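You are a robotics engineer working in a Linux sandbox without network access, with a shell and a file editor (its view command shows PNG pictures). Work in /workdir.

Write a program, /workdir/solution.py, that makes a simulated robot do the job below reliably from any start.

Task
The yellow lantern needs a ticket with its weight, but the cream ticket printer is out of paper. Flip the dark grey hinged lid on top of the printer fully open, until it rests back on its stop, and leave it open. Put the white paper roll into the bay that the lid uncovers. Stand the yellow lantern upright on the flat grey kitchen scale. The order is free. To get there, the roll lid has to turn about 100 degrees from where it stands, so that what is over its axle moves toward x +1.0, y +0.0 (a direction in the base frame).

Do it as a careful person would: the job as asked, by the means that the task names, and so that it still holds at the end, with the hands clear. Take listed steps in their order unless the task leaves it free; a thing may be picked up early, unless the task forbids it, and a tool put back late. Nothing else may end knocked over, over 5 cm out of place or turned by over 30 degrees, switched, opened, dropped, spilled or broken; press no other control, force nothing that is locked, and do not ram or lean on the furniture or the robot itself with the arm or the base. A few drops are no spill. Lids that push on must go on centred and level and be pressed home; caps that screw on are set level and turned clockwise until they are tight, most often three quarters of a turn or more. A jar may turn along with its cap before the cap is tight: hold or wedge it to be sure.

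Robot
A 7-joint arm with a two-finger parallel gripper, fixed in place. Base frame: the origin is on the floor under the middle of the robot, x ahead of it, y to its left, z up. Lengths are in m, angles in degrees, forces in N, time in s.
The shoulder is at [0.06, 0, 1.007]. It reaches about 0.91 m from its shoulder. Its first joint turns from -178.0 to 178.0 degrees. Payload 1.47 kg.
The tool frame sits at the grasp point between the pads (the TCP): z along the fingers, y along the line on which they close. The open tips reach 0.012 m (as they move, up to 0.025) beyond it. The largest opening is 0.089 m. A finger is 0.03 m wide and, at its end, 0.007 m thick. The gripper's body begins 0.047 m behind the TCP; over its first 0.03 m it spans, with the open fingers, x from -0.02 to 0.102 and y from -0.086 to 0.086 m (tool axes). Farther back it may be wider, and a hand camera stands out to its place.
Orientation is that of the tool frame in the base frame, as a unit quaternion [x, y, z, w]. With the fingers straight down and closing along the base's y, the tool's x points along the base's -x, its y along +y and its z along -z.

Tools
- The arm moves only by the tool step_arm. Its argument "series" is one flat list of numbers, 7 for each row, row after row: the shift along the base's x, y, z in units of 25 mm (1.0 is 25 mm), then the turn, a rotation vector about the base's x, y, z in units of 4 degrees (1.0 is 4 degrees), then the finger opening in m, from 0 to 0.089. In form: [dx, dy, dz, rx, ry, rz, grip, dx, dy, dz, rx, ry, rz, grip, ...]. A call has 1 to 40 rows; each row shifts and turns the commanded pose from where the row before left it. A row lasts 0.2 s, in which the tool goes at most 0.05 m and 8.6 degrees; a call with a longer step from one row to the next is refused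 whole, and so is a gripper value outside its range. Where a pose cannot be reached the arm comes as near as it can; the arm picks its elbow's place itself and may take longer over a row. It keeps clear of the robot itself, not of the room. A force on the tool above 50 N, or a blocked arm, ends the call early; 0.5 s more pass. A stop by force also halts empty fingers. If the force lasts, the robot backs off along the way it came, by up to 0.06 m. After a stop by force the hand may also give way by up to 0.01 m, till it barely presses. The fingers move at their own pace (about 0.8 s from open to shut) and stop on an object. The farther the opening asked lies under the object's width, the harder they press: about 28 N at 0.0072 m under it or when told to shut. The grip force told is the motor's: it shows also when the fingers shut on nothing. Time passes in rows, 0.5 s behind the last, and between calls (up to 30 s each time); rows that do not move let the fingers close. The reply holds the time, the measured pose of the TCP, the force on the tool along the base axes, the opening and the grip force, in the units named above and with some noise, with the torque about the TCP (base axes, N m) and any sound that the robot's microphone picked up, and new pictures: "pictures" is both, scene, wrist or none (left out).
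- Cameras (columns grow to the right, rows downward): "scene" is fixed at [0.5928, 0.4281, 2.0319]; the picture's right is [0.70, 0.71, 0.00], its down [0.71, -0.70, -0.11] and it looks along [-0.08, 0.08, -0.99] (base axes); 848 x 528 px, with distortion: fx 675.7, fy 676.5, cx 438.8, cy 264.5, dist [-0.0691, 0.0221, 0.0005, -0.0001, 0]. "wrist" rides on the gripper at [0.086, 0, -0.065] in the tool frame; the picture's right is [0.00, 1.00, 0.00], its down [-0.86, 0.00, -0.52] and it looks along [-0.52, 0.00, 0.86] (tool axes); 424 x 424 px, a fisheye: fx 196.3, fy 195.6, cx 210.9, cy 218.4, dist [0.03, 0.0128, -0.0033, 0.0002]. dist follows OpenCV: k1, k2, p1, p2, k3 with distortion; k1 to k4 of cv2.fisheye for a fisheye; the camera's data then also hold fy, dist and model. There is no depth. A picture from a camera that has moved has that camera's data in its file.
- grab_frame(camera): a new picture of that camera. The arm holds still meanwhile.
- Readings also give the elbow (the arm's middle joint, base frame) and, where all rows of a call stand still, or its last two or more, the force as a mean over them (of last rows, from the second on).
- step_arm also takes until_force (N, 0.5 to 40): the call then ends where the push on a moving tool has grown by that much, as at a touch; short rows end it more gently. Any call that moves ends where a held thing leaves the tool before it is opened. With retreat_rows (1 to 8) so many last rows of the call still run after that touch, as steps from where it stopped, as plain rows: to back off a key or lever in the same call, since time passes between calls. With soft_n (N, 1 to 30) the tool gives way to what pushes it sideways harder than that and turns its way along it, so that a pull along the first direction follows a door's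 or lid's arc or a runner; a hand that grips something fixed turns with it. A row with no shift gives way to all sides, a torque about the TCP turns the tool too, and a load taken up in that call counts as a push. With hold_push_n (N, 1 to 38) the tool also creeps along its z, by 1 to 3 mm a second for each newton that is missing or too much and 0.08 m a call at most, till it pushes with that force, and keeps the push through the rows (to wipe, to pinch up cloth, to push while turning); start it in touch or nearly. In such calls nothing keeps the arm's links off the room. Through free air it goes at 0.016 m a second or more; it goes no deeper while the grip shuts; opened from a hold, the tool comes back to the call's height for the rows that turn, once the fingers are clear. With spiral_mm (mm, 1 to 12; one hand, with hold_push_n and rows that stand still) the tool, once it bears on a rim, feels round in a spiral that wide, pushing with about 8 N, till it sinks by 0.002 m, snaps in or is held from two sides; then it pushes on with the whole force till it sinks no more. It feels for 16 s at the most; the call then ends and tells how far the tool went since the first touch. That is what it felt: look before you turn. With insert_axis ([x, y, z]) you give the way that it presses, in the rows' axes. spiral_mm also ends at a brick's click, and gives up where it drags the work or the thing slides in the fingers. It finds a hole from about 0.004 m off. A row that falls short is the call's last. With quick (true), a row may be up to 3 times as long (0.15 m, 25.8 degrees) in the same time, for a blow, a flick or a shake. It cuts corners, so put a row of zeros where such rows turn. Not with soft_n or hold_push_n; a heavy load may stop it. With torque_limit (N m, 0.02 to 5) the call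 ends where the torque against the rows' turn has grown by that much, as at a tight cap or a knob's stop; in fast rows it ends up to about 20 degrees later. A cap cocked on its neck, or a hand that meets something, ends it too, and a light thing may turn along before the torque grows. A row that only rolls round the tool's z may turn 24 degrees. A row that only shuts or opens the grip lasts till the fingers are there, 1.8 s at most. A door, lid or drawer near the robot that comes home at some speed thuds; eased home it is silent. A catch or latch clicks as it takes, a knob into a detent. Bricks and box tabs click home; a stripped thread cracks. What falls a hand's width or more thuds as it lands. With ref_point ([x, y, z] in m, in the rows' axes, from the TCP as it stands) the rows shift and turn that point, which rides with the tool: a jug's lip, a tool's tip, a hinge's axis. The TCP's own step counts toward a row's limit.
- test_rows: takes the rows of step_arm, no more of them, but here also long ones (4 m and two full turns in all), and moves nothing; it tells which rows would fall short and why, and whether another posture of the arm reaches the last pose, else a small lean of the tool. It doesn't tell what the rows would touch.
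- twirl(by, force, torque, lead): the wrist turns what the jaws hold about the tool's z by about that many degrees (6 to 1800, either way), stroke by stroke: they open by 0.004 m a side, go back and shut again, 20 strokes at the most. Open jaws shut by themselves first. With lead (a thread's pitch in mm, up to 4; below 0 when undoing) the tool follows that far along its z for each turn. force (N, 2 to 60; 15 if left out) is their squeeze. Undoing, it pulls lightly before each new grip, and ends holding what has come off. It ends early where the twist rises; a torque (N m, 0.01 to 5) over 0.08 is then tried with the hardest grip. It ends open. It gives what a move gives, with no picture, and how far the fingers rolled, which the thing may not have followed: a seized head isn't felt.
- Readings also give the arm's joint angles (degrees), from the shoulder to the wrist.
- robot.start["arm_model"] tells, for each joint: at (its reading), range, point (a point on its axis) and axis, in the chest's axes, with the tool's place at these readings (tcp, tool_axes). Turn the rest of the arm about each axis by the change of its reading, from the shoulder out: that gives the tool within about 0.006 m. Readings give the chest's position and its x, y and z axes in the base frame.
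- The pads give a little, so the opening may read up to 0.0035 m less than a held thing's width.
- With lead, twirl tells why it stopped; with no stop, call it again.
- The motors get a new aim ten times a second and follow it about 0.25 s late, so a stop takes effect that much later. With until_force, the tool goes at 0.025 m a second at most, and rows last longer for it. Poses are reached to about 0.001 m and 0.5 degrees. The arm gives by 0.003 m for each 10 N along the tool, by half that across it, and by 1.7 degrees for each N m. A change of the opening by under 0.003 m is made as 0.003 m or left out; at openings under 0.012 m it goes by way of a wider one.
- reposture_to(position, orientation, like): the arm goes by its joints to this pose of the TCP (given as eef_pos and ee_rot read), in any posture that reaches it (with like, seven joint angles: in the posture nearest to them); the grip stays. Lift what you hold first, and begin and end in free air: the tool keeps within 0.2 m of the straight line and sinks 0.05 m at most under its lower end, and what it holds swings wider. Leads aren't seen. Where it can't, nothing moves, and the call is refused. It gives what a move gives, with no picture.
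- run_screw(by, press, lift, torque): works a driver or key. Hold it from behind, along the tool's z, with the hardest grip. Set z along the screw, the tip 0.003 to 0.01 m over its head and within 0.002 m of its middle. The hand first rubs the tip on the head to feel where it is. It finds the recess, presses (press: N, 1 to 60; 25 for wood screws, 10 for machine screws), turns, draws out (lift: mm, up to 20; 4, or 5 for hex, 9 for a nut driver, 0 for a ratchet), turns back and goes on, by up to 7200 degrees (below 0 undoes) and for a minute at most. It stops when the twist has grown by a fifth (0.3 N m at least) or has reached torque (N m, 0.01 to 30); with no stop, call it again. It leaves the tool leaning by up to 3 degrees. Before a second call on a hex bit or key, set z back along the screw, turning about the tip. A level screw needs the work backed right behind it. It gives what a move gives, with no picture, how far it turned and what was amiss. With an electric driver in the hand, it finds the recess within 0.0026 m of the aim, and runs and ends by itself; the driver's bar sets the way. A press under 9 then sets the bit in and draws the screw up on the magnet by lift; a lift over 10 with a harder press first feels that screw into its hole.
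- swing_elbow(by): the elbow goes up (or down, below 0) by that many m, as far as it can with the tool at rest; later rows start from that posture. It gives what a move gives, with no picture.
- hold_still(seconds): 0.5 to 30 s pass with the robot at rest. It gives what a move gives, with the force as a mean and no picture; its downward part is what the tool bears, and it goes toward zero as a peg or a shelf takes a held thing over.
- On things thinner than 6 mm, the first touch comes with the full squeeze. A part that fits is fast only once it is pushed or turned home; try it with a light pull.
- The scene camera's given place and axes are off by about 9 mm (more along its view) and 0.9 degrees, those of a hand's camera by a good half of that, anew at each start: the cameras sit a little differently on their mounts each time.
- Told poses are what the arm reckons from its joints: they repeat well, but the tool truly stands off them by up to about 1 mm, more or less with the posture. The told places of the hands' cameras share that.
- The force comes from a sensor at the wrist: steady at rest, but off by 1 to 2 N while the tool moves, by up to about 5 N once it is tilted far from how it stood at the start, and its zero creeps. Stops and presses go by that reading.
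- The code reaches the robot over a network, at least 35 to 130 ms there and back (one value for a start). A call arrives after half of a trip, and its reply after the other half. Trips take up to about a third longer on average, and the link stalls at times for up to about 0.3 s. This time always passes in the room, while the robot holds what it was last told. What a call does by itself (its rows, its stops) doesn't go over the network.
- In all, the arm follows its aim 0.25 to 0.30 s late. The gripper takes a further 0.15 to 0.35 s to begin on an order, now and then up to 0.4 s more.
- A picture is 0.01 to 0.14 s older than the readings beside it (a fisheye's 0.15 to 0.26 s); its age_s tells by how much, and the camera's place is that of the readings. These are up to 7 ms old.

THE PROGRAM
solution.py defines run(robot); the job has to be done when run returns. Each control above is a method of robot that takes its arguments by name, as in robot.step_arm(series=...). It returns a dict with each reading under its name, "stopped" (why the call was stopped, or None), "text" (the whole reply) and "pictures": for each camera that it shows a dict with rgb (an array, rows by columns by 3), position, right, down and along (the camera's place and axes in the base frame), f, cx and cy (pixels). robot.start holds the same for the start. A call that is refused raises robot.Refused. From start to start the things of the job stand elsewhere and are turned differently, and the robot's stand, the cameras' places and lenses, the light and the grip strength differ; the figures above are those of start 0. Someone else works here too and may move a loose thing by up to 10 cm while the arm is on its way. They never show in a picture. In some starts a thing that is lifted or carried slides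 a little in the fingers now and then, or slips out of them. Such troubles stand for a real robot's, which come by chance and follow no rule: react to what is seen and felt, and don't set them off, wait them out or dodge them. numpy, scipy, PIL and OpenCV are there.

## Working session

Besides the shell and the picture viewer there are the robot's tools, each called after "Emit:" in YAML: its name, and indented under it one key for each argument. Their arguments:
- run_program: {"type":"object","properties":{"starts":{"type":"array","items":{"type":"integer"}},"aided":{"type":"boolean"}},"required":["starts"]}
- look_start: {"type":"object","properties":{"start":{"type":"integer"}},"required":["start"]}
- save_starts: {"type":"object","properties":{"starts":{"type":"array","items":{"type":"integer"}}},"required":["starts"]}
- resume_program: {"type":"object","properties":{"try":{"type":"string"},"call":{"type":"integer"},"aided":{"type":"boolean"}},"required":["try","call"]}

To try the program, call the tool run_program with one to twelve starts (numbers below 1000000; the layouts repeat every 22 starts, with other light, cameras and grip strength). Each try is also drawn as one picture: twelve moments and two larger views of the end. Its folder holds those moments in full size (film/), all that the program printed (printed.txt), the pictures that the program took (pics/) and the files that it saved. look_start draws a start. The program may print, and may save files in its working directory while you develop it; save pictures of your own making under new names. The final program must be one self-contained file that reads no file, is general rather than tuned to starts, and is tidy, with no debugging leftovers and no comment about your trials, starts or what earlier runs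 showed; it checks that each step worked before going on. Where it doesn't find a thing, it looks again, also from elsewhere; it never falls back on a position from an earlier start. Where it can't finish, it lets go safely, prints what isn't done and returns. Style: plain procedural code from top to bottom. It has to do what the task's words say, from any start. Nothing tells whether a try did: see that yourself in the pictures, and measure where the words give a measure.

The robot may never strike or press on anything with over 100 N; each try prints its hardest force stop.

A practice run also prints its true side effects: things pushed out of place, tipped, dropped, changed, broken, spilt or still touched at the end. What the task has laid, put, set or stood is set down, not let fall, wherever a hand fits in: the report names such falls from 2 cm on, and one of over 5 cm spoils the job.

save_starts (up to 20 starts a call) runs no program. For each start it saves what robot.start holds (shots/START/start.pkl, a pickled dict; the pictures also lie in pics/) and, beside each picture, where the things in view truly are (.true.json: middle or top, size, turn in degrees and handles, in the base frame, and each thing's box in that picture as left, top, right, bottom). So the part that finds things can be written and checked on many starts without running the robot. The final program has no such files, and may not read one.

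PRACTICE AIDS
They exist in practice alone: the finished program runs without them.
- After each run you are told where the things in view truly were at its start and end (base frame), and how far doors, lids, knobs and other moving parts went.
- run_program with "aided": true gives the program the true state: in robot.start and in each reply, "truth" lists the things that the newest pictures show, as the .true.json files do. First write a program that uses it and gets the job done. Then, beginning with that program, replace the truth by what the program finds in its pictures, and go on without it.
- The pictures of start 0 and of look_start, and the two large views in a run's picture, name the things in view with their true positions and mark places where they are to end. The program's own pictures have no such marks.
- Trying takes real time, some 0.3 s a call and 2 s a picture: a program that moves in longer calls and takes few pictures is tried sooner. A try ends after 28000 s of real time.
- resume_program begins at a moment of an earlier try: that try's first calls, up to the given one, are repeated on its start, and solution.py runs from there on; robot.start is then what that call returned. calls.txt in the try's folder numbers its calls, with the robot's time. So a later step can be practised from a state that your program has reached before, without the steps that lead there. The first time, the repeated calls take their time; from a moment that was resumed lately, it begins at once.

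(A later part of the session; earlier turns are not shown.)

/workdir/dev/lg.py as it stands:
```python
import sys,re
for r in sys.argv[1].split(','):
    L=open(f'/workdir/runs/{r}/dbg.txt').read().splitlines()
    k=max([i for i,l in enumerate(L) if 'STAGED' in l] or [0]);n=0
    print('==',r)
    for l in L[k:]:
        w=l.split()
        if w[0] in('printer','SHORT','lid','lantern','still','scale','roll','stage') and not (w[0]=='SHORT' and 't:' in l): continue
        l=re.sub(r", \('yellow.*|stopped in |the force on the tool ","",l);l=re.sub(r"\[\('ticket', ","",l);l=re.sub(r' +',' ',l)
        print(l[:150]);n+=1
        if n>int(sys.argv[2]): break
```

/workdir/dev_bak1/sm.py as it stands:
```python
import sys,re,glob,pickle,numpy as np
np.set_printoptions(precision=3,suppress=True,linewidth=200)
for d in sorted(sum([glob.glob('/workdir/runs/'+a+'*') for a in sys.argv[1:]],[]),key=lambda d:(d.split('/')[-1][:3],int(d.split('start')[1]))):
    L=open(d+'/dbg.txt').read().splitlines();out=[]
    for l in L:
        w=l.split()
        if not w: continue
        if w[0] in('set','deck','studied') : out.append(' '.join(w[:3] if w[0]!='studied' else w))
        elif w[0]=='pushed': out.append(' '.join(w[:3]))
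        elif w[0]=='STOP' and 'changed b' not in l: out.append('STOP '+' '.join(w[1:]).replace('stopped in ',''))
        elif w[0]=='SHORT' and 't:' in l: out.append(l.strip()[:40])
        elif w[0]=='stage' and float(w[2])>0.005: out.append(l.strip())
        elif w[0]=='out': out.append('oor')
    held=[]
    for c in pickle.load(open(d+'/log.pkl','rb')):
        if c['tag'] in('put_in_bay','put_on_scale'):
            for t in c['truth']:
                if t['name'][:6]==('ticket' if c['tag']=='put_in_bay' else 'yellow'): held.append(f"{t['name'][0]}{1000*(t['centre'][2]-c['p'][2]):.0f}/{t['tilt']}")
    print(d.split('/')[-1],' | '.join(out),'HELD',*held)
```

Emit:
run_program:
  starts: [3,5,9,26,33,37]
  aided: true

```text
start 3: the program ran to its end; ended at 299 s after 139 calls; force stops 0; side effects: none; picture: runs/018_start3/film.png
truly, at the start (base frame, m): roll lid middle [0.793, -0.169, 0.99], turned to -0.0 degrees (shut 0.0, open 100.0); ticket paper roll middle [0.527, 0.039, 0.93], turned -14.0 degrees; yellow tealight lantern middle [0.417, 0.127, 0.967], turned -4.0 degrees; kitchen scale pan top [0.84, 0.178, 0.918], turned -135.0 degrees; olive cockroach spray can middle [0.315, -0.382, 1.215], turned -153.0 degrees; solar wall light box middle [0.255, -0.388, 1.523], turned -135.0 degrees; olive cockroach spray can middle [0.324, -0.458, 1.215], turned -133.0 degrees; solar wall light box middle [0.294, -0.426, 1.523], turned -136.0 degrees; solar wall light box middle [0.394, -0.377, 1.523], turned -135.0 degrees; olive cockroach spray can middle [0.333, -0.526, 1.215], turned -148.0 degrees; olive cockroach spray can middle [0.281, -0.542, 1.215], turned -148.0 degrees; olive cockroach spray can middle [0.196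, -0.555, 1.215], turned -101.0 degrees; solar wall light box middle [0.434, -0.413, 1.523], turned -134.0 degrees; olive cockroach spray can middle [0.144, -0.566, 1.215], turned -171.0 degrees; olive cockroach spray can middle [0.244, -0.581, 1.215], turned -118.0 degrees; olive cockroach spray can middle [0.47, -0.478, 1.215], turned -151.0 degrees
truly, at the end (base frame, m): roll lid middle [0.852, -0.228, 1.056], turned to 100.0 degrees (shut 0.0, open 100.0); ticket paper roll middle [0.802, -0.17, 0.942], turned -17.0 degrees; yellow tealight lantern middle [0.839, 0.178, 0.985], turned -77.0 degrees; kitchen scale pan top [0.84, 0.178, 0.918], turned -135.0 degrees; clear key middle [0.705, -0.102, 0.992], slid to -0.0 (shut 0.0, open 0.003); print key middle [0.737, -0.07, 0.992], slid to -0.0 (shut 0.0, open 0.003); printer power switch middle [0.819, 0.01, 0.991], slid to 0.0 (shut 0.0, open 0.012); kitchen scale tare button middle [0.728, 0.213, 0.919], slid to -0.0 (shut 0.0, open 0.002); price ticket printer middle [0.788, -0.08, 1.017], turned -136.0 degrees; olive cockroach spray can middle [0.682, -0.265, 1.017], turned -135.0 degrees; kitchen scale middle [0.827, 0.191, 0.909], turned -135.0 degrees
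truly, parts that move: roll lid turns from 0 (shut) to 100 (open) degrees: -0 at the start, -0 to 100 on the way, 100 at the end; clear key slides from 0 (shut) to 3 (open) mm: -0 at the start, -0 to -0 on the way, -0 at the end; print key slides from 0 (shut) to 3 (open) mm: -0 at the start, -0 to -0 on the way, -0 at the end; printer power switch slides from 0 (shut) to 12 (open) mm: -0 at the start, -0 to -0 on the way, 0 at the end; kitchen scale tare button slides from 0 (shut) to 2 (open) mm: -0 at the start, -0 to -0 on the way, -0 at the end; test box door turns from 0 (shut) to 115 (open) degrees: 0 at the start, 0 to 0 on the way, 0 at the end
staged ('roll', -0.222, 0.082, 0.18, 11, 35)
Done: the lantern upright on the scale
Done: the lid fully open
Done: the roll set down in the bay

start 5: the program ran to its end; ended at 264 s after 146 calls; force stops 0; side effects: ticket roll tipped; picture: runs/018_start5/film.png
truly, at the start (base frame, m): roll lid middle [0.793, -0.169, 0.99], turned to -0.0 degrees (shut 0.0, open 100.0); ticket paper roll middle [0.508, -0.026, 0.93], turned -132.0 degrees; yellow tealight lantern middle [0.592, 0.172, 0.967], turned 123.0 degrees; kitchen scale pan top [0.84, 0.178, 0.918], turned -135.0 degrees; olive cockroach spray can middle [0.315, -0.382, 1.215], turned -153.0 degrees; olive cockroach spray can middle [0.324, -0.458, 1.215], turned -133.0 degrees; solar wall light box middle [0.255, -0.388, 1.523], turned -135.0 degrees; solar wall light box middle [0.394, -0.377, 1.523], turned -135.0 degrees; solar wall light box middle [0.294, -0.426, 1.523], turned -136.0 degrees; solar wall light box middle [0.434, -0.413, 1.523], turned -134.0 degrees; olive cockroach spray can middle [0.47, -0.478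, 1.215], turned -151.0 degrees; olive cockroach spray can middle [0.333, -0.526, 1.215], turned -148.0 degrees; olive cockroach spray can middle [0.43, -0.519, 1.215], turned -124.0 degrees; olive cockroach spray can middle [0.281, -0.542, 1.215], turned -148.0 degrees; solar wall light box middle [0.47, -0.454, 1.523], turned -136.0 degrees
truly, at the end (base frame, m): roll lid middle [0.854, -0.228, 1.056], turned to 100.0 degrees (shut 0.0, open 100.0); ticket paper roll middle [0.801, -0.172, 0.942], turned 144.0 degrees; yellow tealight lantern middle [0.84, 0.18, 0.985], turned 103.0 degrees; kitchen scale pan top [0.84, 0.178, 0.918], turned -135.0 degrees; clear key middle [0.705, -0.104, 0.992], slid to -0.0 (shut 0.0, open 0.003); print key middle [0.737, -0.072, 0.992], slid to -0.0 (shut 0.0, open 0.003); printer power switch middle [0.817, 0.01, 0.991], slid to 0.0 (shut 0.0, open 0.012); kitchen scale tare button middle [0.728, 0.213, 0.919], slid to -0.0 (shut 0.0, open 0.002); price ticket printer middle [0.788, -0.081, 1.017], turned -135.0 degrees; olive cockroach spray can middle [0.682, -0.265, 1.017], turned -135.0 degrees; kitchen scale middle [0.827, 0.191, 0.909], turned -135.0 degrees
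truly, parts that move: roll lid turns from 0 (shut) to 100 (open) degrees: -0 at the start, -0 to 100 on the way, 100 at the end; clear key slides from 0 (shut) to 3 (open) mm: -0 at the start, -0 to -0 on the way, -0 at the end; print key slides from 0 (shut) to 3 (open) mm: -0 at the start, -0 to -0 on the way, -0 at the end; kitchen scale tare button slides from 0 (shut) to 2 (open) mm: -0 at the start, -0 to -0 on the way, -0 at the end; printer power switch slides from 0 (shut) to 12 (open) mm: 0 at the start, 0 to 0 on the way, 0 at the end; test box door turns from 0 (shut) to 115 (open) degrees: 0 at the start, 0 to 0 on the way, 0 at the end
staged ('roll', -0.218, 0, 0.18, 8, 35)
Done: the lantern upright on the scale
Done: the lid fully open
Done: the roll set down in the bay

start 9: the program ran to its end; ended at 288 s after 137 calls; force stops 0; side effects: ticket roll tipped; picture: runs/018_start9/film.png
truly, at the start (base frame, m): roll lid middle [0.491, -0.631, 0.99], turned to -0.0 degrees (shut 0.0, open 100.0); ticket paper roll middle [0.324, -0.358, 0.93], turned 93.0 degrees; yellow tealight lantern middle [0.478, -0.247, 0.967], turned 109.0 degrees; kitchen scale pan top [0.77, -0.418, 0.918], turned 180.0 degrees
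truly, at the end (base frame, m): roll lid middle [0.492, -0.714, 1.056], turned to 100.0 degrees (shut 0.0, open 100.0); ticket paper roll middle [0.495, -0.636, 0.942], turned 6.0 degrees; yellow tealight lantern middle [0.772, -0.419, 0.985], turned 150.0 degrees; kitchen scale pan top [0.77, -0.418, 0.918], turned 180.0 degrees; clear key middle [0.475, -0.521, 0.992], slid to -0.0 (shut 0.0, open 0.003); print key middle [0.52, -0.521, 0.992], slid to -0.0 (shut 0.0, open 0.003); printer power switch middle [0.635, -0.521, 0.991], slid to 0.0 (shut 0.0, open 0.012); kitchen scale tare button middle [0.715, -0.314, 0.919], slid to -0.0 (shut 0.0, open 0.002); price ticket printer middle [0.55, -0.564, 1.017], turned -180.0 degrees; olive cockroach spray can middle [0.345, -0.62, 1.017], turned 180.0 degrees; kitchen scale middle [0.77, -0.4, 0.909], turned 180.0 degrees
truly, parts that move: roll lid turns from 0 (shut) to 100 (open) degrees: -0 at the start, -0 to 100 on the way, 100 at the end; clear key slides from 0 (shut) to 3 (open) mm: -0 at the start, -0 to -0 on the way, -0 at the end; print key slides from 0 (shut) to 3 (open) mm: -0 at the start, -0 to -0 on the way, -0 at the end; printer power switch slides from 0 (shut) to 12 (open) mm: 0 at the start, 0 to 0 on the way, 0 at the end; kitchen scale tare button slides from 0 (shut) to 2 (open) mm: -0 at the start, -0 to -0 on the way, -0 at the end; test box door turns from 0 (shut) to 115 (open) degrees: 0 at the start, 0 to 0 on the way, 0 at the end
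staged ('roll', -0.1, 0.002, 0.18, 2, 35)
Done: the lantern upright on the scale
Done: the lid fully open
Done: the roll set down in the bay

start 26: the program ran to its end; ended at 220 s after 113 calls; force stops 0; side effects: none; picture: runs/018_start26/film.png
truly, at the start (base frame, m): roll lid middle [0.793, -0.169, 0.99], turned to -0.0 degrees (shut 0.0, open 100.0); ticket paper roll middle [0.543, -0.14, 0.93], turned -134.0 degrees; yellow tealight lantern middle [0.652, 0.276, 0.967], turned -31.0 degrees; kitchen scale pan top [0.84, 0.178, 0.918], turned -135.0 degrees; olive cockroach spray can middle [0.315, -0.382, 1.215], turned -153.0 degrees; olive cockroach spray can middle [0.324, -0.458, 1.215], turned -133.0 degrees; olive cockroach spray can middle [0.333, -0.526, 1.215], turned -148.0 degrees; olive cockroach spray can middle [0.281, -0.542, 1.215], turned -148.0 degrees; olive cockroach spray can middle [0.196, -0.555, 1.215], turned -101.0 degrees; solar wall light box middle [0.394, -0.377, 1.523], turned -135.0 degrees; olive cockroach spray can middle [0.144, -0.566, 1.215], turned -171.0 degrees; olive cockroach spray can middle [0.244, -0.581, 1.215], turned -118.0 degrees; olive cockroach spray can middle [0.47, -0.478, 1.215], turned -151.0 degrees; olive cockroach spray can middle [0.43, -0.519, 1.215], turned -124.0 degrees; olive cockroach spray can middle [0.39, -0.559, 1.215], turned -137.0 degrees; olive cockroach spray can middle [0.195, -0.606, 1.215], turned -100.0 degrees
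truly, at the end (base frame, m): roll lid middle [0.852, -0.228, 1.056], turned to 100.0 degrees (shut 0.0, open 100.0); ticket paper roll middle [0.8, -0.172, 0.942], turned -165.0 degrees; yellow tealight lantern middle [0.841, 0.177, 0.985], turned -77.0 degrees; kitchen scale pan top [0.84, 0.178, 0.918], turned -135.0 degrees; clear key middle [0.704, -0.104, 0.992], slid to -0.0 (shut 0.0, open 0.003); print key middle [0.736, -0.072, 0.992], slid to -0.0 (shut 0.0, open 0.003); printer power switch middle [0.817, 0.01, 0.991], slid to 0.0 (shut 0.0, open 0.012); kitchen scale tare button middle [0.728, 0.213, 0.919], slid to -0.0 (shut 0.0, open 0.002); price ticket printer middle [0.787, -0.081, 1.017], turned -135.0 degrees; olive cockroach spray can middle [0.682, -0.265, 1.017], turned -135.0 degrees; kitchen scale middle [0.827, 0.191, 0.909], turned -135.0 degrees
truly, parts that move: roll lid turns from 0 (shut) to 100 (open) degrees: -0 at the start, -0 to 100 on the way, 100 at the end; clear key slides from 0 (shut) to 3 (open) mm: -0 at the start, -0 to -0 on the way, -0 at the end; print key slides from 0 (shut) to 3 (open) mm: -0 at the start, -0 to -0 on the way, -0 at the end; printer power switch slides from 0 (shut) to 12 (open) mm: -0 at the start, -0 to -0 on the way, 0 at the end; kitchen scale tare button slides from 0 (shut) to 2 (open) mm: -0 at the start, -0 to -0 on the way, -0 at the end; test box door turns from 0 (shut) to 115 (open) degrees: 0 at the start, 0 to 0 on the way, 0 at the end
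staged ('lantern', -0.02, -0.085, 0.09, 0, 43)
Done: the lantern upright on the scale
Done: the lid fully open
Done: the roll set down in the bay

start 33: the program ran to its end; ended at 305 s after 195 calls; force stops 0; side effects: yellow lantern tipped; picture: runs/018_start33/film.png
truly, at the start (base frame, m): roll lid middle [0.793, -0.169, 0.99], turned to -0.0 degrees (shut 0.0, open 100.0); ticket paper roll middle [0.479, -0.041, 0.93], turned 43.0 degrees; yellow tealight lantern middle [0.41, 0.034, 0.967], turned -179.0 degrees; kitchen scale pan top [0.84, 0.178, 0.918], turned -135.0 degrees; olive cockroach spray can middle [0.315, -0.382, 1.215], turned -153.0 degrees; olive cockroach spray can middle [0.324, -0.458, 1.215], turned -133.0 degrees; olive cockroach spray can middle [0.333, -0.526, 1.215], turned -148.0 degrees; olive cockroach spray can middle [0.281, -0.542, 1.215], turned -148.0 degrees; olive cockroach spray can middle [0.196, -0.555, 1.215], turned -101.0 degrees; solar wall light box middle [0.255, -0.388, 1.523], turned -135.0 degrees; olive cockroach spray can middle [0.144, -0.566, 1.215], turned -171.0 degrees; olive cockroach spray can middle [0.244, -0.581, 1.215], turned -118.0 degrees; olive cockroach spray can middle [0.47, -0.479, 1.215], turned -151.0 degrees; solar wall light box middle [0.294, -0.426, 1.523], turned -136.0 degrees; solar wall light box middle [0.394, -0.377, 1.523], turned -135.0 degrees; bulk hose coupler pack middle [0.294, -0.367, 0.915], turned -125.0 degrees
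truly, at the end (base frame, m): roll lid middle [0.852, -0.229, 1.056], turned to 100.0 degrees (shut 0.0, open 100.0); ticket paper roll middle [0.799, -0.173, 0.942], turned 4.0 degrees; yellow tealight lantern middle [0.612, 0.133, 0.936], turned 108.0 degrees; kitchen scale pan top [0.84, 0.178, 0.918], turned -135.0 degrees; clear key middle [0.704, -0.104, 0.992], slid to -0.0 (shut 0.0, open 0.003); print key middle [0.735, -0.073, 0.992], slid to -0.0 (shut 0.0, open 0.003); printer power switch middle [0.817, 0.009, 0.991], slid to 0.0 (shut 0.0, open 0.012); kitchen scale tare button middle [0.728, 0.213, 0.919], slid to -0.0 (shut 0.0, open 0.002); price ticket printer middle [0.787, -0.081, 1.017], turned -135.0 degrees; olive cockroach spray can middle [0.682, -0.265, 1.017], turned -135.0 degrees; kitchen scale middle [0.827, 0.191, 0.909], turned -135.0 degrees
truly, parts that move: roll lid turns from 0 (shut) to 100 (open) degrees: -0 at the start, -0 to 100 on the way, 100 at the end; clear key slides from 0 (shut) to 3 (open) mm: -0 at the start, -0 to -0 on the way, -0 at the end; print key slides from 0 (shut) to 3 (open) mm: -0 at the start, -0 to -0 on the way, -0 at the end; kitchen scale tare button slides from 0 (shut) to 2 (open) mm: -0 at the start, -0 to -0 on the way, -0 at the end; printer power switch slides from 0 (shut) to 12 (open) mm: 0 at the start, 0 to 0 on the way, 0 at the end
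staged ('lantern', -0.17, -0.2, 0.045, 0, -28)
Not done: the lantern upright on the scale
Done: the lid fully open
Done: the roll set down in the bay

start 37: the program ran to its end; ended at 247 s after 119 calls; force stops 0; side effects: none; picture: runs/018_start37/film.png
truly, at the start (base frame, m): roll lid middle [0.793, -0.169, 0.99], turned to -0.0 degrees (shut 0.0, open 100.0); ticket paper roll middle [0.464, -0.069, 0.93], turned 133.0 degrees; yellow tealight lantern middle [0.573, 0.031, 0.967], turned -24.0 degrees; kitchen scale pan top [0.84, 0.178, 0.918], turned -135.0 degrees; olive cockroach spray can middle [0.315, -0.382, 1.215], turned -153.0 degrees; olive cockroach spray can middle [0.324, -0.458, 1.215], turned -133.0 degrees; olive cockroach spray can middle [0.281, -0.542, 1.215], turned -148.0 degrees; solar wall light box middle [0.394, -0.377, 1.523], turned -135.0 degrees; olive cockroach spray can middle [0.333, -0.526, 1.215], turned -148.0 degrees; olive cockroach spray can middle [0.196, -0.555, 1.215], turned -101.0 degrees; olive cockroach spray can middle [0.144, -0.566, 1.215], turned -171.0 degrees; olive cockroach spray can middle [0.244, -0.581, 1.215], turned -118.0 degrees; solar wall light box middle [0.434, -0.413, 1.523], turned -134.0 degrees; olive cockroach spray can middle [0.47, -0.478, 1.215], turned -151.0 degrees; olive cockroach spray can middle [0.43, -0.519, 1.215], turned -124.0 degrees; olive cockroach spray can middle [0.195, -0.606, 1.215], turned -100.0 degrees
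truly, at the end (base frame, m): roll lid middle [0.852, -0.227, 1.056], turned to 100.0 degrees (shut 0.0, open 100.0); ticket paper roll middle [0.798, -0.17, 0.942], turned 108.0 degrees; yellow tealight lantern middle [0.838, 0.168, 0.985], turned 5.0 degrees; kitchen scale pan top [0.84, 0.178, 0.918], turned -135.0 degrees; clear key middle [0.704, -0.102, 0.992], slid to -0.0 (shut 0.0, open 0.003); print key middle [0.736, -0.071, 0.992], slid to -0.0 (shut 0.0, open 0.003); printer power switch middle [0.817, 0.011, 0.991], slid to 0.0 (shut 0.0, open 0.012); kitchen scale tare button middle [0.728, 0.213, 0.919], slid to -0.0 (shut 0.0, open 0.002); price ticket printer middle [0.787, -0.079, 1.017], turned -135.0 degrees; olive cockroach spray can middle [0.682, -0.265, 1.017], turned -135.0 degrees; kitchen scale middle [0.827, 0.191, 0.909], turned -135.0 degrees
truly, parts that move: roll lid turns from 0 (shut) to 100 (open) degrees: -0 at the start, -0 to 100 on the way, 100 at the end; clear key slides from 0 (shut) to 3 (open) mm: -0 at the start, -0 to -0 on the way, -0 at the end; print key slides from 0 (shut) to 3 (open) mm: -0 at the start, -0 to -0 on the way, -0 at the end; kitchen scale tare button slides from 0 (shut) to 2 (open) mm: -0 at the start, -0 to -0 on the way, -0 at the end; printer power switch slides from 0 (shut) to 12 (open) mm: 0 at the start, 0 to 0 on the way, 0 at the end; test box door turns from 0 (shut) to 115 (open) degrees: 0 at the start, 0 to 0 on the way, 0 at the end
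staged ('lantern', -0.115, 0.02, 0.09, 0, 43)
Done: the lantern upright on the scale
Done: the lid fully open
Done: the roll set down in the bay
```

```bash
cd /workdir && ls && python3 dev/sm.py 018 && python3 dev/lg.py 018_start33 60
```

```text
__pycache__
dev
dev_bak1
dev_bak2
pics
runs
shots
solution.py
start0
018_start3 set down -0.0009 | deck -0.0044 | pushed True 100.2127 | set STAGED DROP | still 0.4542 | set down -0.0008 HELD y-17/0 y-17/0 t-26/0 t-26/0 t-26/0 t-26/0 t-25/0
018_start5 set down 0.0005 | deck -0.0034 | pushed True 99.8837 | STOP 128.9 row 17: the held thing left the tool; the command [0.0, -0.7, -2.2] 0.052 0.0 [-0.2913 0.0592 0.0945] | set STAGED DROP | STOP 195.8 row 13: the held thing left the tool; the command [0.1, -0.3, -1.5] 0.052 0.0 [-0.2827 0.0846 0.0957] | set down 0.001 HELD y-18/0 y-18/0 t-25/0 t-26/0 t-26/0 t-25/180 t-27/180 t-27/179 t-27/180
018_start9 set down -0.0001 | deck -0.0038 | pushed True 99.1968 | hold 0.0005 0.5714 | set STAGED DROP | set down 0.0008 HELD y-18/0 y-18/0 t-26/0 t-26/0 t-27/180 t-27/180 t-26/180
018_start26 set STAGED DROP | studied 1.0022 [ 0.7595 0.1482 0.9164 192.2526 -0.2243 -0.3157] | set down 0.0043 | deck -0.0035 | pushed True 99.0463 | hold 0.0002 0.6053 | set down 0.0003 HELD y-18/1 y-20/3 t-26/0 t-26/0 t-26/0
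018_start33 set STAGED DROP | SHORT [-0.0082 -0.0019 -0.0591] t: 56.9 | SHORT [-0.0013 -0.001  -0.0573] t: 58.9 | SHORT [ 0.0219  0.1109 -0.1943] t: 59.6 | studied 0.7352 [ 0.4863 0.1443 0.931 26.6773 87.316 7.872 ] | stage 1 0.0698 | SHORT [-0.0003 -0.0003 -0.0148] t: 82.0 | oor | SHORT [-0.0624  0.0316  0.039 ] t: 83.0 | SHORT [ 0.0019  0.1038 -0.1115] t: 85.9 | still 0.0 | SHORT [-0.0524  0.1208 -0.0191] t: 88.0 | SHORT [ 0.0775  0.0637 -0.0178] t: 89.6 | SHORT [-0.0118 -0.0492 -0.0156] t: 91.2 | studied 0.4182 [ 0.5467 0.1129 0.9362 25.798 91.4 8.2229] | SHORT [-0.0015  0.0002 -0.0107] t: 93.5 | oor | SHORT [-0.0676  0.0289  0.0485] t: 94.5 | studied 0.8398 [ 0.548 0.1124 0.931 19.8934 87.4295 1.3925] | oor | SHORT [-0.0109  0.0117  0.0365] t: 115.4 | SHORT [ 0.055   0.0853 -0.1153] t: 118.9 | SHORT [-0.0002  0.1034 -0.0245] t: 121.1 | SHORT [ 0.1293  0.0457 -0.0232] t: 122.7 | SHORT [ 0.0395 -0.0656 -0.0219] t: 124.2 | studied 0.3156 [ 0.5459 0.1122 0.9346 375.6326 91.1486 -2.2907] | SHORT [-0.0012 -0.0001 -0.0145] t: 126.6 | oor | SHORT [-0.013   0.0114  0.0445] t: 127.8 | SHORT [ 0.0513  0.0843 -0.1084] t: 130.7 | SHORT [-0.0039  0.1036 -0.0169] t: 132.6 | SHORT [ 0.1268  0.0457 -0.0153] t: 134.2 | SHORT [ 0.0358 -0.0664 -0.0133] t: 135.8 | studied 0.2957 [ 0.5461 0.1123 0.9347 19.5812 91.0816 1.4658] | oor | SHORT [-0.0181  0.0089  0.0584] t: 140.8 | studied 0.7429 [ 0.5481 0.1125 0.93 22.2722 86.7809 3.9452] | oor | SHORT [-0.0106  0.0108  0.0368] t: 160.4 | SHORT [ 0.0549  0.0848 -0.1129] t: 163.2 | SHORT [-0.0005  0.1038 -0.0214] t: 165.6 | SHORT [ 0.1297  0.0462 -0.0206] t: 167.4 | SHORT [ 0.0398 -0.065  -0.0198] t: 169.0 | studied 0.3249 [ 0.5462 0.1121 0.9347 375.1238 90.7348 -2.9474] | SHORT [-0.0011 -0.001  -0.0121] t: 171.3 | oor | SHORT [-0.0136  0.0105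  0.0463] t: 172.4 | SHORT [ 0.0511  0.0834 -0.1064] t: 175.3 | SHORT [-0.0049  0.1021 -0.0138] t: 177.2 | SHORT [ 0.1247  0.0444 -0.011 ] t: 178.8 | SHORT [ 0.035  -0.0667 -0.01  ] t: 180.3 | studied 0.2943 [ 0.5462 0.1122 0.9348 17.6923 91.2272 -0.4401] | deck -0.0033 | pushed True 99.8177 | hold 0.0017 0.7027 | hold 0.0007 0.6974 | set down 0.0004 | studied 0.8082 [ 0.5482 0.1124 0.9301 378.4705 87.0762 0.1093] HELD t-27/0 t-26/0 t-27/0
018_start37 set STAGED DROP | studied 1.598 [ 0.7501 0.2981 0.9098 133.4972 17.7107 0.3127] | set down 0.0073 | studied 1.3149 [ 0.8397 0.1698 0.9144 274.3487 1.2038 1.4333] | deck -0.004 | pushed True 99.5173 | hold 0.0007 0.6585 | set down -0.001 HELD y-18/18 y-18/18 t-25/0 t-25/0 t-25/0
== 018_start33
 set STAGED DROP
 SHORT [-0.0082 -0.0019 -0.0591] t: 56.9
eef_pos: [0.583, 0.1768, 1.0009]
ee_rot: [0.958, 0.157, -0.236, 0.039]
force: [-0.2, -0.1, 0.1]
wrist_torque: [0.01, -0.02, -0.01]
width: 0.0887
grip_force: 0.1
joint angles: [14.7, 57.5, 18.0
 SHORT [-0.0013 -0.001 -0.0573] t: 58.9
eef_pos: [0.5817, 0.1758, 1.0027]
ee_rot: [0.958, 0.157, -0.237, 0.041]
force: [-0.3, -0.3, 0.0]
wrist_torque: [0.04, -0.02, -0.02]
width: 0.0887
grip_force: 0.0
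joint angles: [14.8, 55.5, 15.
 SHORT [ 0.0219 0.1109 -0.1943] t: 59.6
eef_pos: [0.5809, 0.1759, 1.0057]
ee_rot: [0.958, 0.157, -0.236, 0.04]
force: [-0.3, -0.2, 0.1]
wrist_torque: [0.03, -0.04, -0.01]
width: 0.0887
grip_force: 0.1
joint angles: [15.1, 55.9, 14.9
7 survey t 62.6 [-0.4 0. 0.3] 52 25 [4, -12, 3, 101, 1, 66, 0] 0.0887 0.0 [0.479, -0.041, 0.93], 43.0, 0)
8 study_lantern t 65.6 [-0.409 -0.001 0.21 ] 53 38 [8, -22, 0, 132, 0, 33, 0] 0.0884 0.2 [0.479, -0.041, 0.93], 43.0, 0)
9 study_lantern t 68.5 [-0.538 -0.062 0.21 ] 63 38 [15, -49, 3, 148, 4, 43, -3] 0.0884 0.1 [0.479, -0.041, 0.93], 43.0, 0)
10 study_lantern t 71.5 [-0.564 0.078 0.209] 73 38 [20, -22, 7, 131, 6, 33, -4] 0.0887 0.1 [0.479, -0.041, 0.93], 43.0, 0)
 studied 0.7352 [ 0.4863 0.1443 0.931 26.6773 87.316 7.872 ]
11 pick_up t 77.6 [-0.471 0.078 0.147] 64 -22 [16, 37, 5, 50, -2, 115, 1] 0.0884 0.1 [0.479, -0.041, 0.93], 43.0, 0)
12 pick_up t 80.6 [-0.472 0.077 0.112] 63 -22 [16, 34, 5, 61, -2, 108, 1] 0.0887 0.1 [0.479, -0.041, 0.93], 43.0, 0)
 SHORT [-0.0003 -0.0003 -0.0148] t: 82.0
eef_pos: [0.562, 0.1699, 1.0862]
ee_rot: [0.967, 0.161, -0.193, 0.031]
force: [-0.1, -0.1, -0.3]
wrist_torque: [0.01, 0.0, -0.01]
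width: 0.0884
grip_force: 0.2
joint angles: [17.5, 49.6, 5.2, 
 out of reach [ 0.6249 0.1372 0.9421 17.5668 -22.3413]
 SHORT [-0.0624 0.0316 0.039 ] t: 83.0
eef_pos: [0.5625, 0.1688, 1.0861]
ee_rot: [0.968, 0.161, -0.192, 0.031]
force: [0.0, -0.4, -0.1]
wrist_torque: [0.05, 0.01, -0.03]
width: 0.0887
grip_force: 0.1
joint angles: [17.6, 50.9, 5.2,
 SHORT [ 0.0019 0.1038 -0.1115] t: 85.9
eef_pos: [0.5609, 0.1688, 1.0885]
ee_rot: [0.967, 0.161, -0.193, 0.032]
force: [-0.2, -0.4, 0.1]
wrist_torque: [0.06, -0.03, -0.03]
width: 0.0884
grip_force: 0.1
joint angles: [17.5, 47.6, 4.6
13 survey t 86.7 [-0.472 0.075 0.189] 64 -23 [18, 48, 5, 24, -3, 131, 1] 0.0887 0.1 [0.479, -0.041, 0.93], 43.0, 0)
 SHORT [-0.0524 0.1208 -0.0191] t: 88.0
eef_pos: [0.5602, 0.1684, 1.0909]
ee_rot: [0.968, 0.161, -0.193, 0.031]
```

```bash
cd /workdir && cat dev/p0_head.py dev/p2_move.py
```

```text
"""Stands the lantern on the scale, flips the printer's lid open and puts the paper roll into its bay.

A frame is (x, y, z, yaw). A tool pose is (x, y, z, heading, tilt): the fingers lean by tilt from straight down
toward heading and close along a level line. Lengths are in m, angles in degrees.
"""
import itertools

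import cv2
import numpy as np
from scipy.linalg import block_diag
from scipy.optimize import least_squares, minimize
from scipy.spatial.transform import Rotation

COUNTER_Z = 0.9
WIDE_OPEN = 0.089
STAGES = (0.105, 0.07, 0.035, 0.0)      # heights over a grasp at which the hand looks again on its way down

# The outline of an open finger and its link as the wrist camera sees it, in the tool's axes.
FINGER_OUTLINE = 0.001 * np.array([
    [-14.0, 43.9, -23.7], [-13.2, 43.5, 9.5], [12.2, 43.8, 10.2], [14.6, 46.1, 10.6], [14.8, 51.2, 10.3],
    [12.6, 54.6, -27.3], [14.6, 57.6, -29.6], [16.2, 58.3, -35.0], [10.6, 61.8, -35.7], [8.2, 74.4, -45.4]])

# The printer's frame lies on the counter under the middle of the hinge, x to the back and y to the left.
HINGE = np.array([0.0, 0.0, 0.089])
DECK_Z = 0.085
TAB_WIDTH = 0.045
LID_STOP = 100.0
BAY = np.array([-0.0636, 0.002, 0.012])
BAY_FLOOR = (-0.085, -0.015, -0.052, 0.052, 0.012, 0.012)      # the part that shows from the front
LID = ((-0.12, 0.0015, -0.0605, 0.0605, 0.087, 0.092), (-0.1385, -0.1165, -0.022, 0.022, 0.092, 0.099))
DECK_MIDDLE = np.array([-0.172, 0.0545, 0.0])
CONTROLS = ((-0.1885, -0.17, 0.015, 0.0405, 0.085, 0.092), (-0.1885, -0.17, -0.0315, -0.005, 0.085, 0.092),
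            (-0.1895, -0.17, 0.1155, 0.1585, 0.083, 0.085))

LANTERN_WIDTH, EAVES_Z, LANTERN_MIDDLE = 0.074, 0.079, 0.055
EAVES_SPOT = (0.0, 0.0, 0.008)          # where in the tool's axes the eaves are held, the ring clear of the palm
ROLL_WIDTH, ROLL_HEIGHT, ROLL_GRASP_Z = 0.064, 0.06, 0.056
ROLL_LOAD = (0.028, 0.044)              # the held roll as a ball: its depth under the tool and its radius
SCALE_HALF = np.array([0.11, 0.085])
PAN = np.array([0.018, 0.0, 0.018])

# A pattern is its extent, its height and rounded patches (x, y, half sides, rounding) with their colours.
# A colour is (light, brown, green) against the pattern's ground.
DECK_PATTERN = ((-0.042, 0.075, -0.112, 0.115), 0.089, (1.0, 0.7, 0.7), (
    ((-0.007, -0.027, 0.009, 0.013, 0.0), (-0.45, -1.0, 0.8)),      # print key
    ((-0.007, -0.0725, 0.009, 0.013, 0.0), (-0.5, -0.15, 0.0)),      # clear key
    ((-0.008, 0.082, 0.009, 0.021, 0.0), (-0.6, 0.0, 0.0)),         # switch
    ((-0.008, 0.089, 0.007, 0.007, 0.0), (-0.5, 1.2, -0.5)),       # its slider
    ((0.11, -0.055, 0.061, 0.061, 0.0), (-0.55, -0.15, 0.0))))      # lid or bay
SCALE_PATTERN = ((-0.125, 0.125, -0.1, 0.1), 0.016, (0.2, 1.0, 0.0), (((0.0, 0.0, 0.11, 0.085, 0.02), (0.0, -0.33, 0.0)),))
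ROLL_END_PATTERN = ((-0.018, 0.018, -0.018, 0.018), 0.06, (1.0, 1.0, 1.0), (((0.0, 0.0, 0.007, 0.007, 0.007), (-0.6, 0.0, 0.0)),))
ROLL_SIDE_PATTERN = ((-0.045, 0.045, -0.045, 0.045), 0.032, (0.2, 1.0, 0.0), (((0.0, 0.0, 0.031, 0.032, 0.0), (0.1, -0.3, 0.0)),))
DARKER, GREYER, WHITER = (1.0, 0.0, 0.0), (0.0, 1.0, 0.0), (-0.5, 1.0, 0.0)
FAN = np.array([np.cos(np.arange(48) * np.pi / 24.0), np.sin(np.arange(48) * np.pi / 24.0)])

# Places (x, y, z, tilt) from which the wrist camera looks over the counter, in the printer's frame.
LOOKOUTS = ((-0.40, 0.0, 0.30, 25.0), (-0.50, -0.09, 0.27, 15.0), (-0.42, 0.17, 0.27, 35.0), (-0.29, -0.08, 0.27, 25.0))

# The roll's way (x, y, heading) from the printer's front to the bay, past the ticket tray and the keys.
WAY_TO_BAY = ((-0.285, 0.085, 15.0), (-0.205, 0.08, 10.0), (-0.135, 0.002, 4.0), (-0.0655, 0.002, 0.0))
FREE_PLACE = (-0.44, -0.02, 0.0)

# Boxes (low corner, high corner) that the hand keeps away from, in the printer's frame.
OBSTACLES = np.array([
    [[-0.62, -0.20, -1.0], [0.30, 1.50, 0.0]],       # counter
    [[-0.22, -0.062, 0.0], [0.0, 0.178, 0.097]],     # printer
    [[-0.275, -0.04, 0.0], [-0.22, 0.04, 0.02]],     # its ticket tray
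    [[-0.075, 0.07, 0.0], [-0.02, 0.175, 0.235]],    # its scanner
    [[-0.107, -0.176, 0.0], [0.08, -0.12, 0.235]],   # spray can and twine
    [[-0.09, 0.21, 0.0], [0.30, 0.34, 0.14]],        # cartons
    [[-0.37, -1.50, -1.0], [0.30, -0.375, 1.0]],     # shelf unit
])


# ---------------------------------------------------------------- geometry

def wrap(angle):
    return (angle + 180.0) % 360.0 - 180.0


def turn(axis, angle):
    """Matrix of a turn about x, y or z."""
    c, s = np.cos(np.radians(angle)), np.sin(np.radians(angle))
    i, j = {"x": (1, 2), "y": (2, 0), "z": (0, 1)}[axis]
    matrix = np.eye(3)
    matrix[i, i], matrix[i, j], matrix[j, i], matrix[j, j] = c, -s, s, c
    return matrix


def to_base(frame, points):
    return np.asarray(points, float) @ turn("z", frame[3]).T + frame[:3]


def to_local(frame, points):
    return (np.asarray(points, float) - frame[:3]) @ turn("z", frame[3])


def tool_axes(heading, tilt):
    return turn("z", heading) @ turn("y", -tilt) @ np.diag([1.0, -1.0, -1.0])


def pose_at(point, heading, tilt, spot=(0.0, 0.0, 0.0)):
    """The pose that brings a spot of the tool (given in its axes) to a point."""
    return np.r_[point - tool_axes(heading, tilt) @ spot, heading, tilt]


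def at_height(pose, z):
    return np.r_[pose[:2], z, pose[3:]]


def raised(pose, by):
    return at_height(pose, pose[2] + by)


def backed(pose, by):
    return np.r_[pose[:3] - by * tool_axes(*pose[3:])[:, 2], pose[3:]]


def on_lid(points, angle):
    """Where points of the shut lid are when it is open by angle."""
    return (np.asarray(points, float) - HINGE) @ turn("y", angle).T + HINGE


# ---------------------------------------------------------------- moving

def take_readings(job, reply):
    job["position"] = np.array(reply["eef_pos"])
    job["axes"] = Rotation.from_quat(reply["ee_rot"]).as_matrix()
    job["width"], job["squeeze"] = reply["width"], reply["grip_force"]
    job["force"], job["joints"] = np.array(reply["force"]), np.array(reply["joint angles"])


def measured_pose(job):
    x, y, z = job["axes"].T
    heading = np.degrees(np.arctan2(y[0], -y[1]))
    return np.r_[job["position"], heading, np.degrees(np.arctan2(x[2], -z[2]))]


def aim_where_it_is(job):
    job["pose"], job["aim"] = measured_pose(job), job["axes"]


def rows_through(job, poses, step, turn_step):
    point, axes, rows = job["pose"][:3], job["aim"], []
    for pose in poses:
        shift = pose[:3] - point
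        spin = Rotation.from_matrix(tool_axes(*pose[3:]) @ axes.T).as_rotvec(degrees=True)
        count = int(max(1, np.ceil(np.linalg.norm(shift) / step), np.ceil(np.linalg.norm(spin) / turn_step)))
        rows += [[*(shift / count / 0.025), *(spin / count / 4.0), job["grip"]]] * count
        point, axes = pose[:3], tool_axes(*pose[3:])
    return np.array(rows)


def follow(job, poses, step=0.03, turn_step=6.0, **options):
    """Moves through the poses. False if the arm was stopped or did not get there."""
    rows = rows_through(job, poses, step, turn_step)
    for first in range(0, len(rows), 40):
        reply = job["robot"].step_arm(series=rows[first:first + 40].ravel().tolist(), **options)
        take_readings(job, reply)
        if reply["stopped"]:
            note("STOP", reply["t"], reply["stopped"][:60], reply["force"], reply["width"], reply["grip_force"], to_local(job["room"], job["position"]))  # DEBUG
            break
    if reply["stopped"] or np.linalg.norm(job["position"] - poses[-1][:3]) > 0.008:
        note("SHORT", job["position"] - poses[-1][:3], reply["text"][:200] if not reply["stopped"] else "")  # DEBUG
        aim_where_it_is(job)
        return False
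    job["pose"], job["aim"] = np.array(poses[-1]), tool_axes(*poses[-1][3:])
    return True


def set_grip(job, opening):
    job["grip"] = float(np.clip(opening, 0.0, WIDE_OPEN))
    take_readings(job, job["robot"].step_arm(series=([0.0] * 6 + [job["grip"]]) * 2))


def look(job):
    reply = job["robot"].step_arm(series=[0.0] * 6 + [job["grip"]], pictures="wrist")
    take_readings(job, reply)
    record(job, reply)  # DEBUG
    return wrist_view(job, reply["pictures"]["wrist"])


def holds(job, width):
    return job["squeeze"] > 8.0 and abs(job["width"] - width) < 0.006


def bearing(job, point):
    """Direction of a point as seen from the shoulder."""
    return np.degrees(np.arctan2(point[1] - job["shoulder"][1], point[0] - job["shoulder"][0]))


def sweep(job, start, goal):
    """Poses from start to goal on a curve round the shoulder, the wrist never passing its limit."""
    def polar(pose):
        angle = bearing(job, pose)
        return np.array([np.linalg.norm(pose[:2] - job["shoulder"][:2]), angle, pose[2], wrap(pose[3] - angle), pose[4]])

    a, b = polar(start), polar(goal)
    count = int(max(np.linalg.norm(goal[:3] - start[:3]) / 0.025, np.abs(b - a)[[1, 3, 4]].sum() / 6.0)) + 1
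    poses = []
    for radius, angle, z, heading, tilt in np.linspace(a, b, count + 1)[1:]:
        x, y, _ = job["shoulder"] + turn("z", angle) @ [radius, 0.0, 0.0]
        poses.append(np.array([x, y, z, wrap(angle + heading), tilt]))
    return poses


def travel(job, goal, height):
    """Goes to the goal with the tool no lower than height on the way."""
    start = at_height(job["pose"], max(job["pose"][2], height))
    above = at_height(goal, max(goal[2], height))
    return follow(job, [start] + sweep(job, start, above) + [goal])


def touch_down(job, lowest):
    """Sinks until something bears the tool. False if nothing did down to the height lowest."""
    last = None
    for _ in range(6):
        if follow(job, [at_height(job["pose"], lowest)], step=0.002, until_force=3.0):
            return False
        if last is not None and last - job["position"][2] < 0.002:
            return True
        last = job["position"][2]
    return True


def wrist_point(job, pose):
    along = tool_axes(*pose[3:])[:, 2]
    flange = pose[:3] - 0.247 * along
    inward = job["shoulder"] + [0.0, 0.0, 0.1] - flange
    inward -= along * (inward @ along)
    return flange + 0.076 * inward / np.linalg.norm(inward)


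def clearance(job, pose, others, load=(0.0, 0.0)):
    """Least gap of the hand, the wrist and a load (depth under the tool, radius) to obstacles and others (middle, radius)."""
    balls = np.array([[x, side * y, z, radius] for side in (-1, 1) for x, y, z, radius in (
        (-0.008, 0.048, 0.005, 0.009), (0.008, 0.048, 0.005, 0.009), (0.0, 0.055, -0.025, 0.015),
        (0.0, 0.07, -0.055, 0.018), (0.0, 0.025, -0.09, 0.04), (0.085, 0.0, -0.07, 0.025),
        (0.0, 0.0, -0.14, 0.045), (0.0, 0.0, -0.2, 0.045), (0.0, 0.0, -0.26, 0.05))])
    middles = np.vstack([pose[:3] + balls[:, :3] @ tool_axes(*pose[3:]).T, wrist_point(job, pose), raised(pose, -load[0])[:3]])
    radii = np.r_[balls[:, 3], 0.06, load[1]]
    local = to_local(job["room"], middles)[:, None]
    gaps = [np.linalg.norm(local - np.clip(local, OBSTACLES[:, 0], OBSTACLES[:, 1]), axis=2).min(1) - radii]
    gaps += [np.linalg.norm(middles - middle, axis=1) - radius - radii for middle, radius in others]
    return np.min(gaps)


def awkwardness(job, pose, hover, others):
    """Grows with a twisted wrist, a folded or stretched arm and a tight fit."""
    cost = (wrap(pose[3] - bearing(job, pose)) / 90.0) ** 2
    for place in (pose, at_height(pose, hover)):
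        reach = np.linalg.norm(wrist_point(job, place) - job["shoulder"])
        cost += (max(0.0, 0.24 - reach) / 0.04) ** 2 + (max(0.0, reach - 0.615) / 0.015) ** 2
        cost += (max(0.0, 0.02 - clearance(job, place, others)) / 0.012) ** 2
    return cost


def best_grasp(job, grasps, others):
    """The least awkward of the grasps (pose, extra cost) that the arm can reach."""
    ranked = sorted(grasps, key=lambda grasp: grasp[1] + awkwardness(job, grasp[0], grasp[0][2] + STAGES[0], others))
    for pose, _ in ranked[:6]:
        hover = raised(pose, STAGES[0])
        rows = rows_through(job, sweep(job, job["pose"], hover)[::3] + [hover, pose], 1.0, 90.0)
        if "every row is in reach" in job["robot"].test_rows(series=rows[:40].ravel().tolist())["text"]:
            return pose
        note("out of reach", pose)  # DEBUG
    return ranked[0][0] if ranked else None


def low_path(job, goal, hang, load, others):
    """A way to the goal's place for a load that hangs so far under the tool: over the counter, as low as is clear."""
    for lift in (0.04, 0.085, 0.125):
        start, end = at_height(job["pose"], max(job["pose"][2], COUNTER_Z + hang + lift)), at_height(goal, COUNTER_Z + hang + lift)
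        direct = sweep(job, start, end)
        needed = min(0.008, clearance(job, start, others, load), clearance(job, end, others, load)) - 0.001
        aside = turn("z", 90.0) @ (end[:3] - start[:3]) * [1.0, 1.0, 0.0]
        for detour in (0.0, 0.05, -0.05, 0.1, -0.1):
            middle = direct[len(direct) // 2] + np.r_[detour * aside / (np.linalg.norm(aside) + 1e-6), 0.0, 0.0]
            path = [start] + sweep(job, start, middle) + sweep(job, middle, end)
            inland = np.all(to_local(job["room"], middle[:3])[:2] > OBSTACLES[0, 0, :2] + 0.05)
            if (inland or not detour) and min(clearance(job, pose, others, load) for pose in path) > needed:
                note("path", lift, detour)  # DEBUG
                return path
    return [start] + direct


def carry(job, poses, width, **options):
    """Moves through the poses with a thing of this width. False if it was lost or the way was blocked."""
    for _ in range(3):
        if follow(job, poses, step=0.02, turn_step=5.0, **options) or not holds(job, width):
            return holds(job, width)
        if np.linalg.norm(job["force"]) > 15.0 or "until_force" in options:
            return False
        poses = poses[np.argmin([np.linalg.norm(pose[:3] - job["pose"][:3]) for pose in poses]):]
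    return False
```

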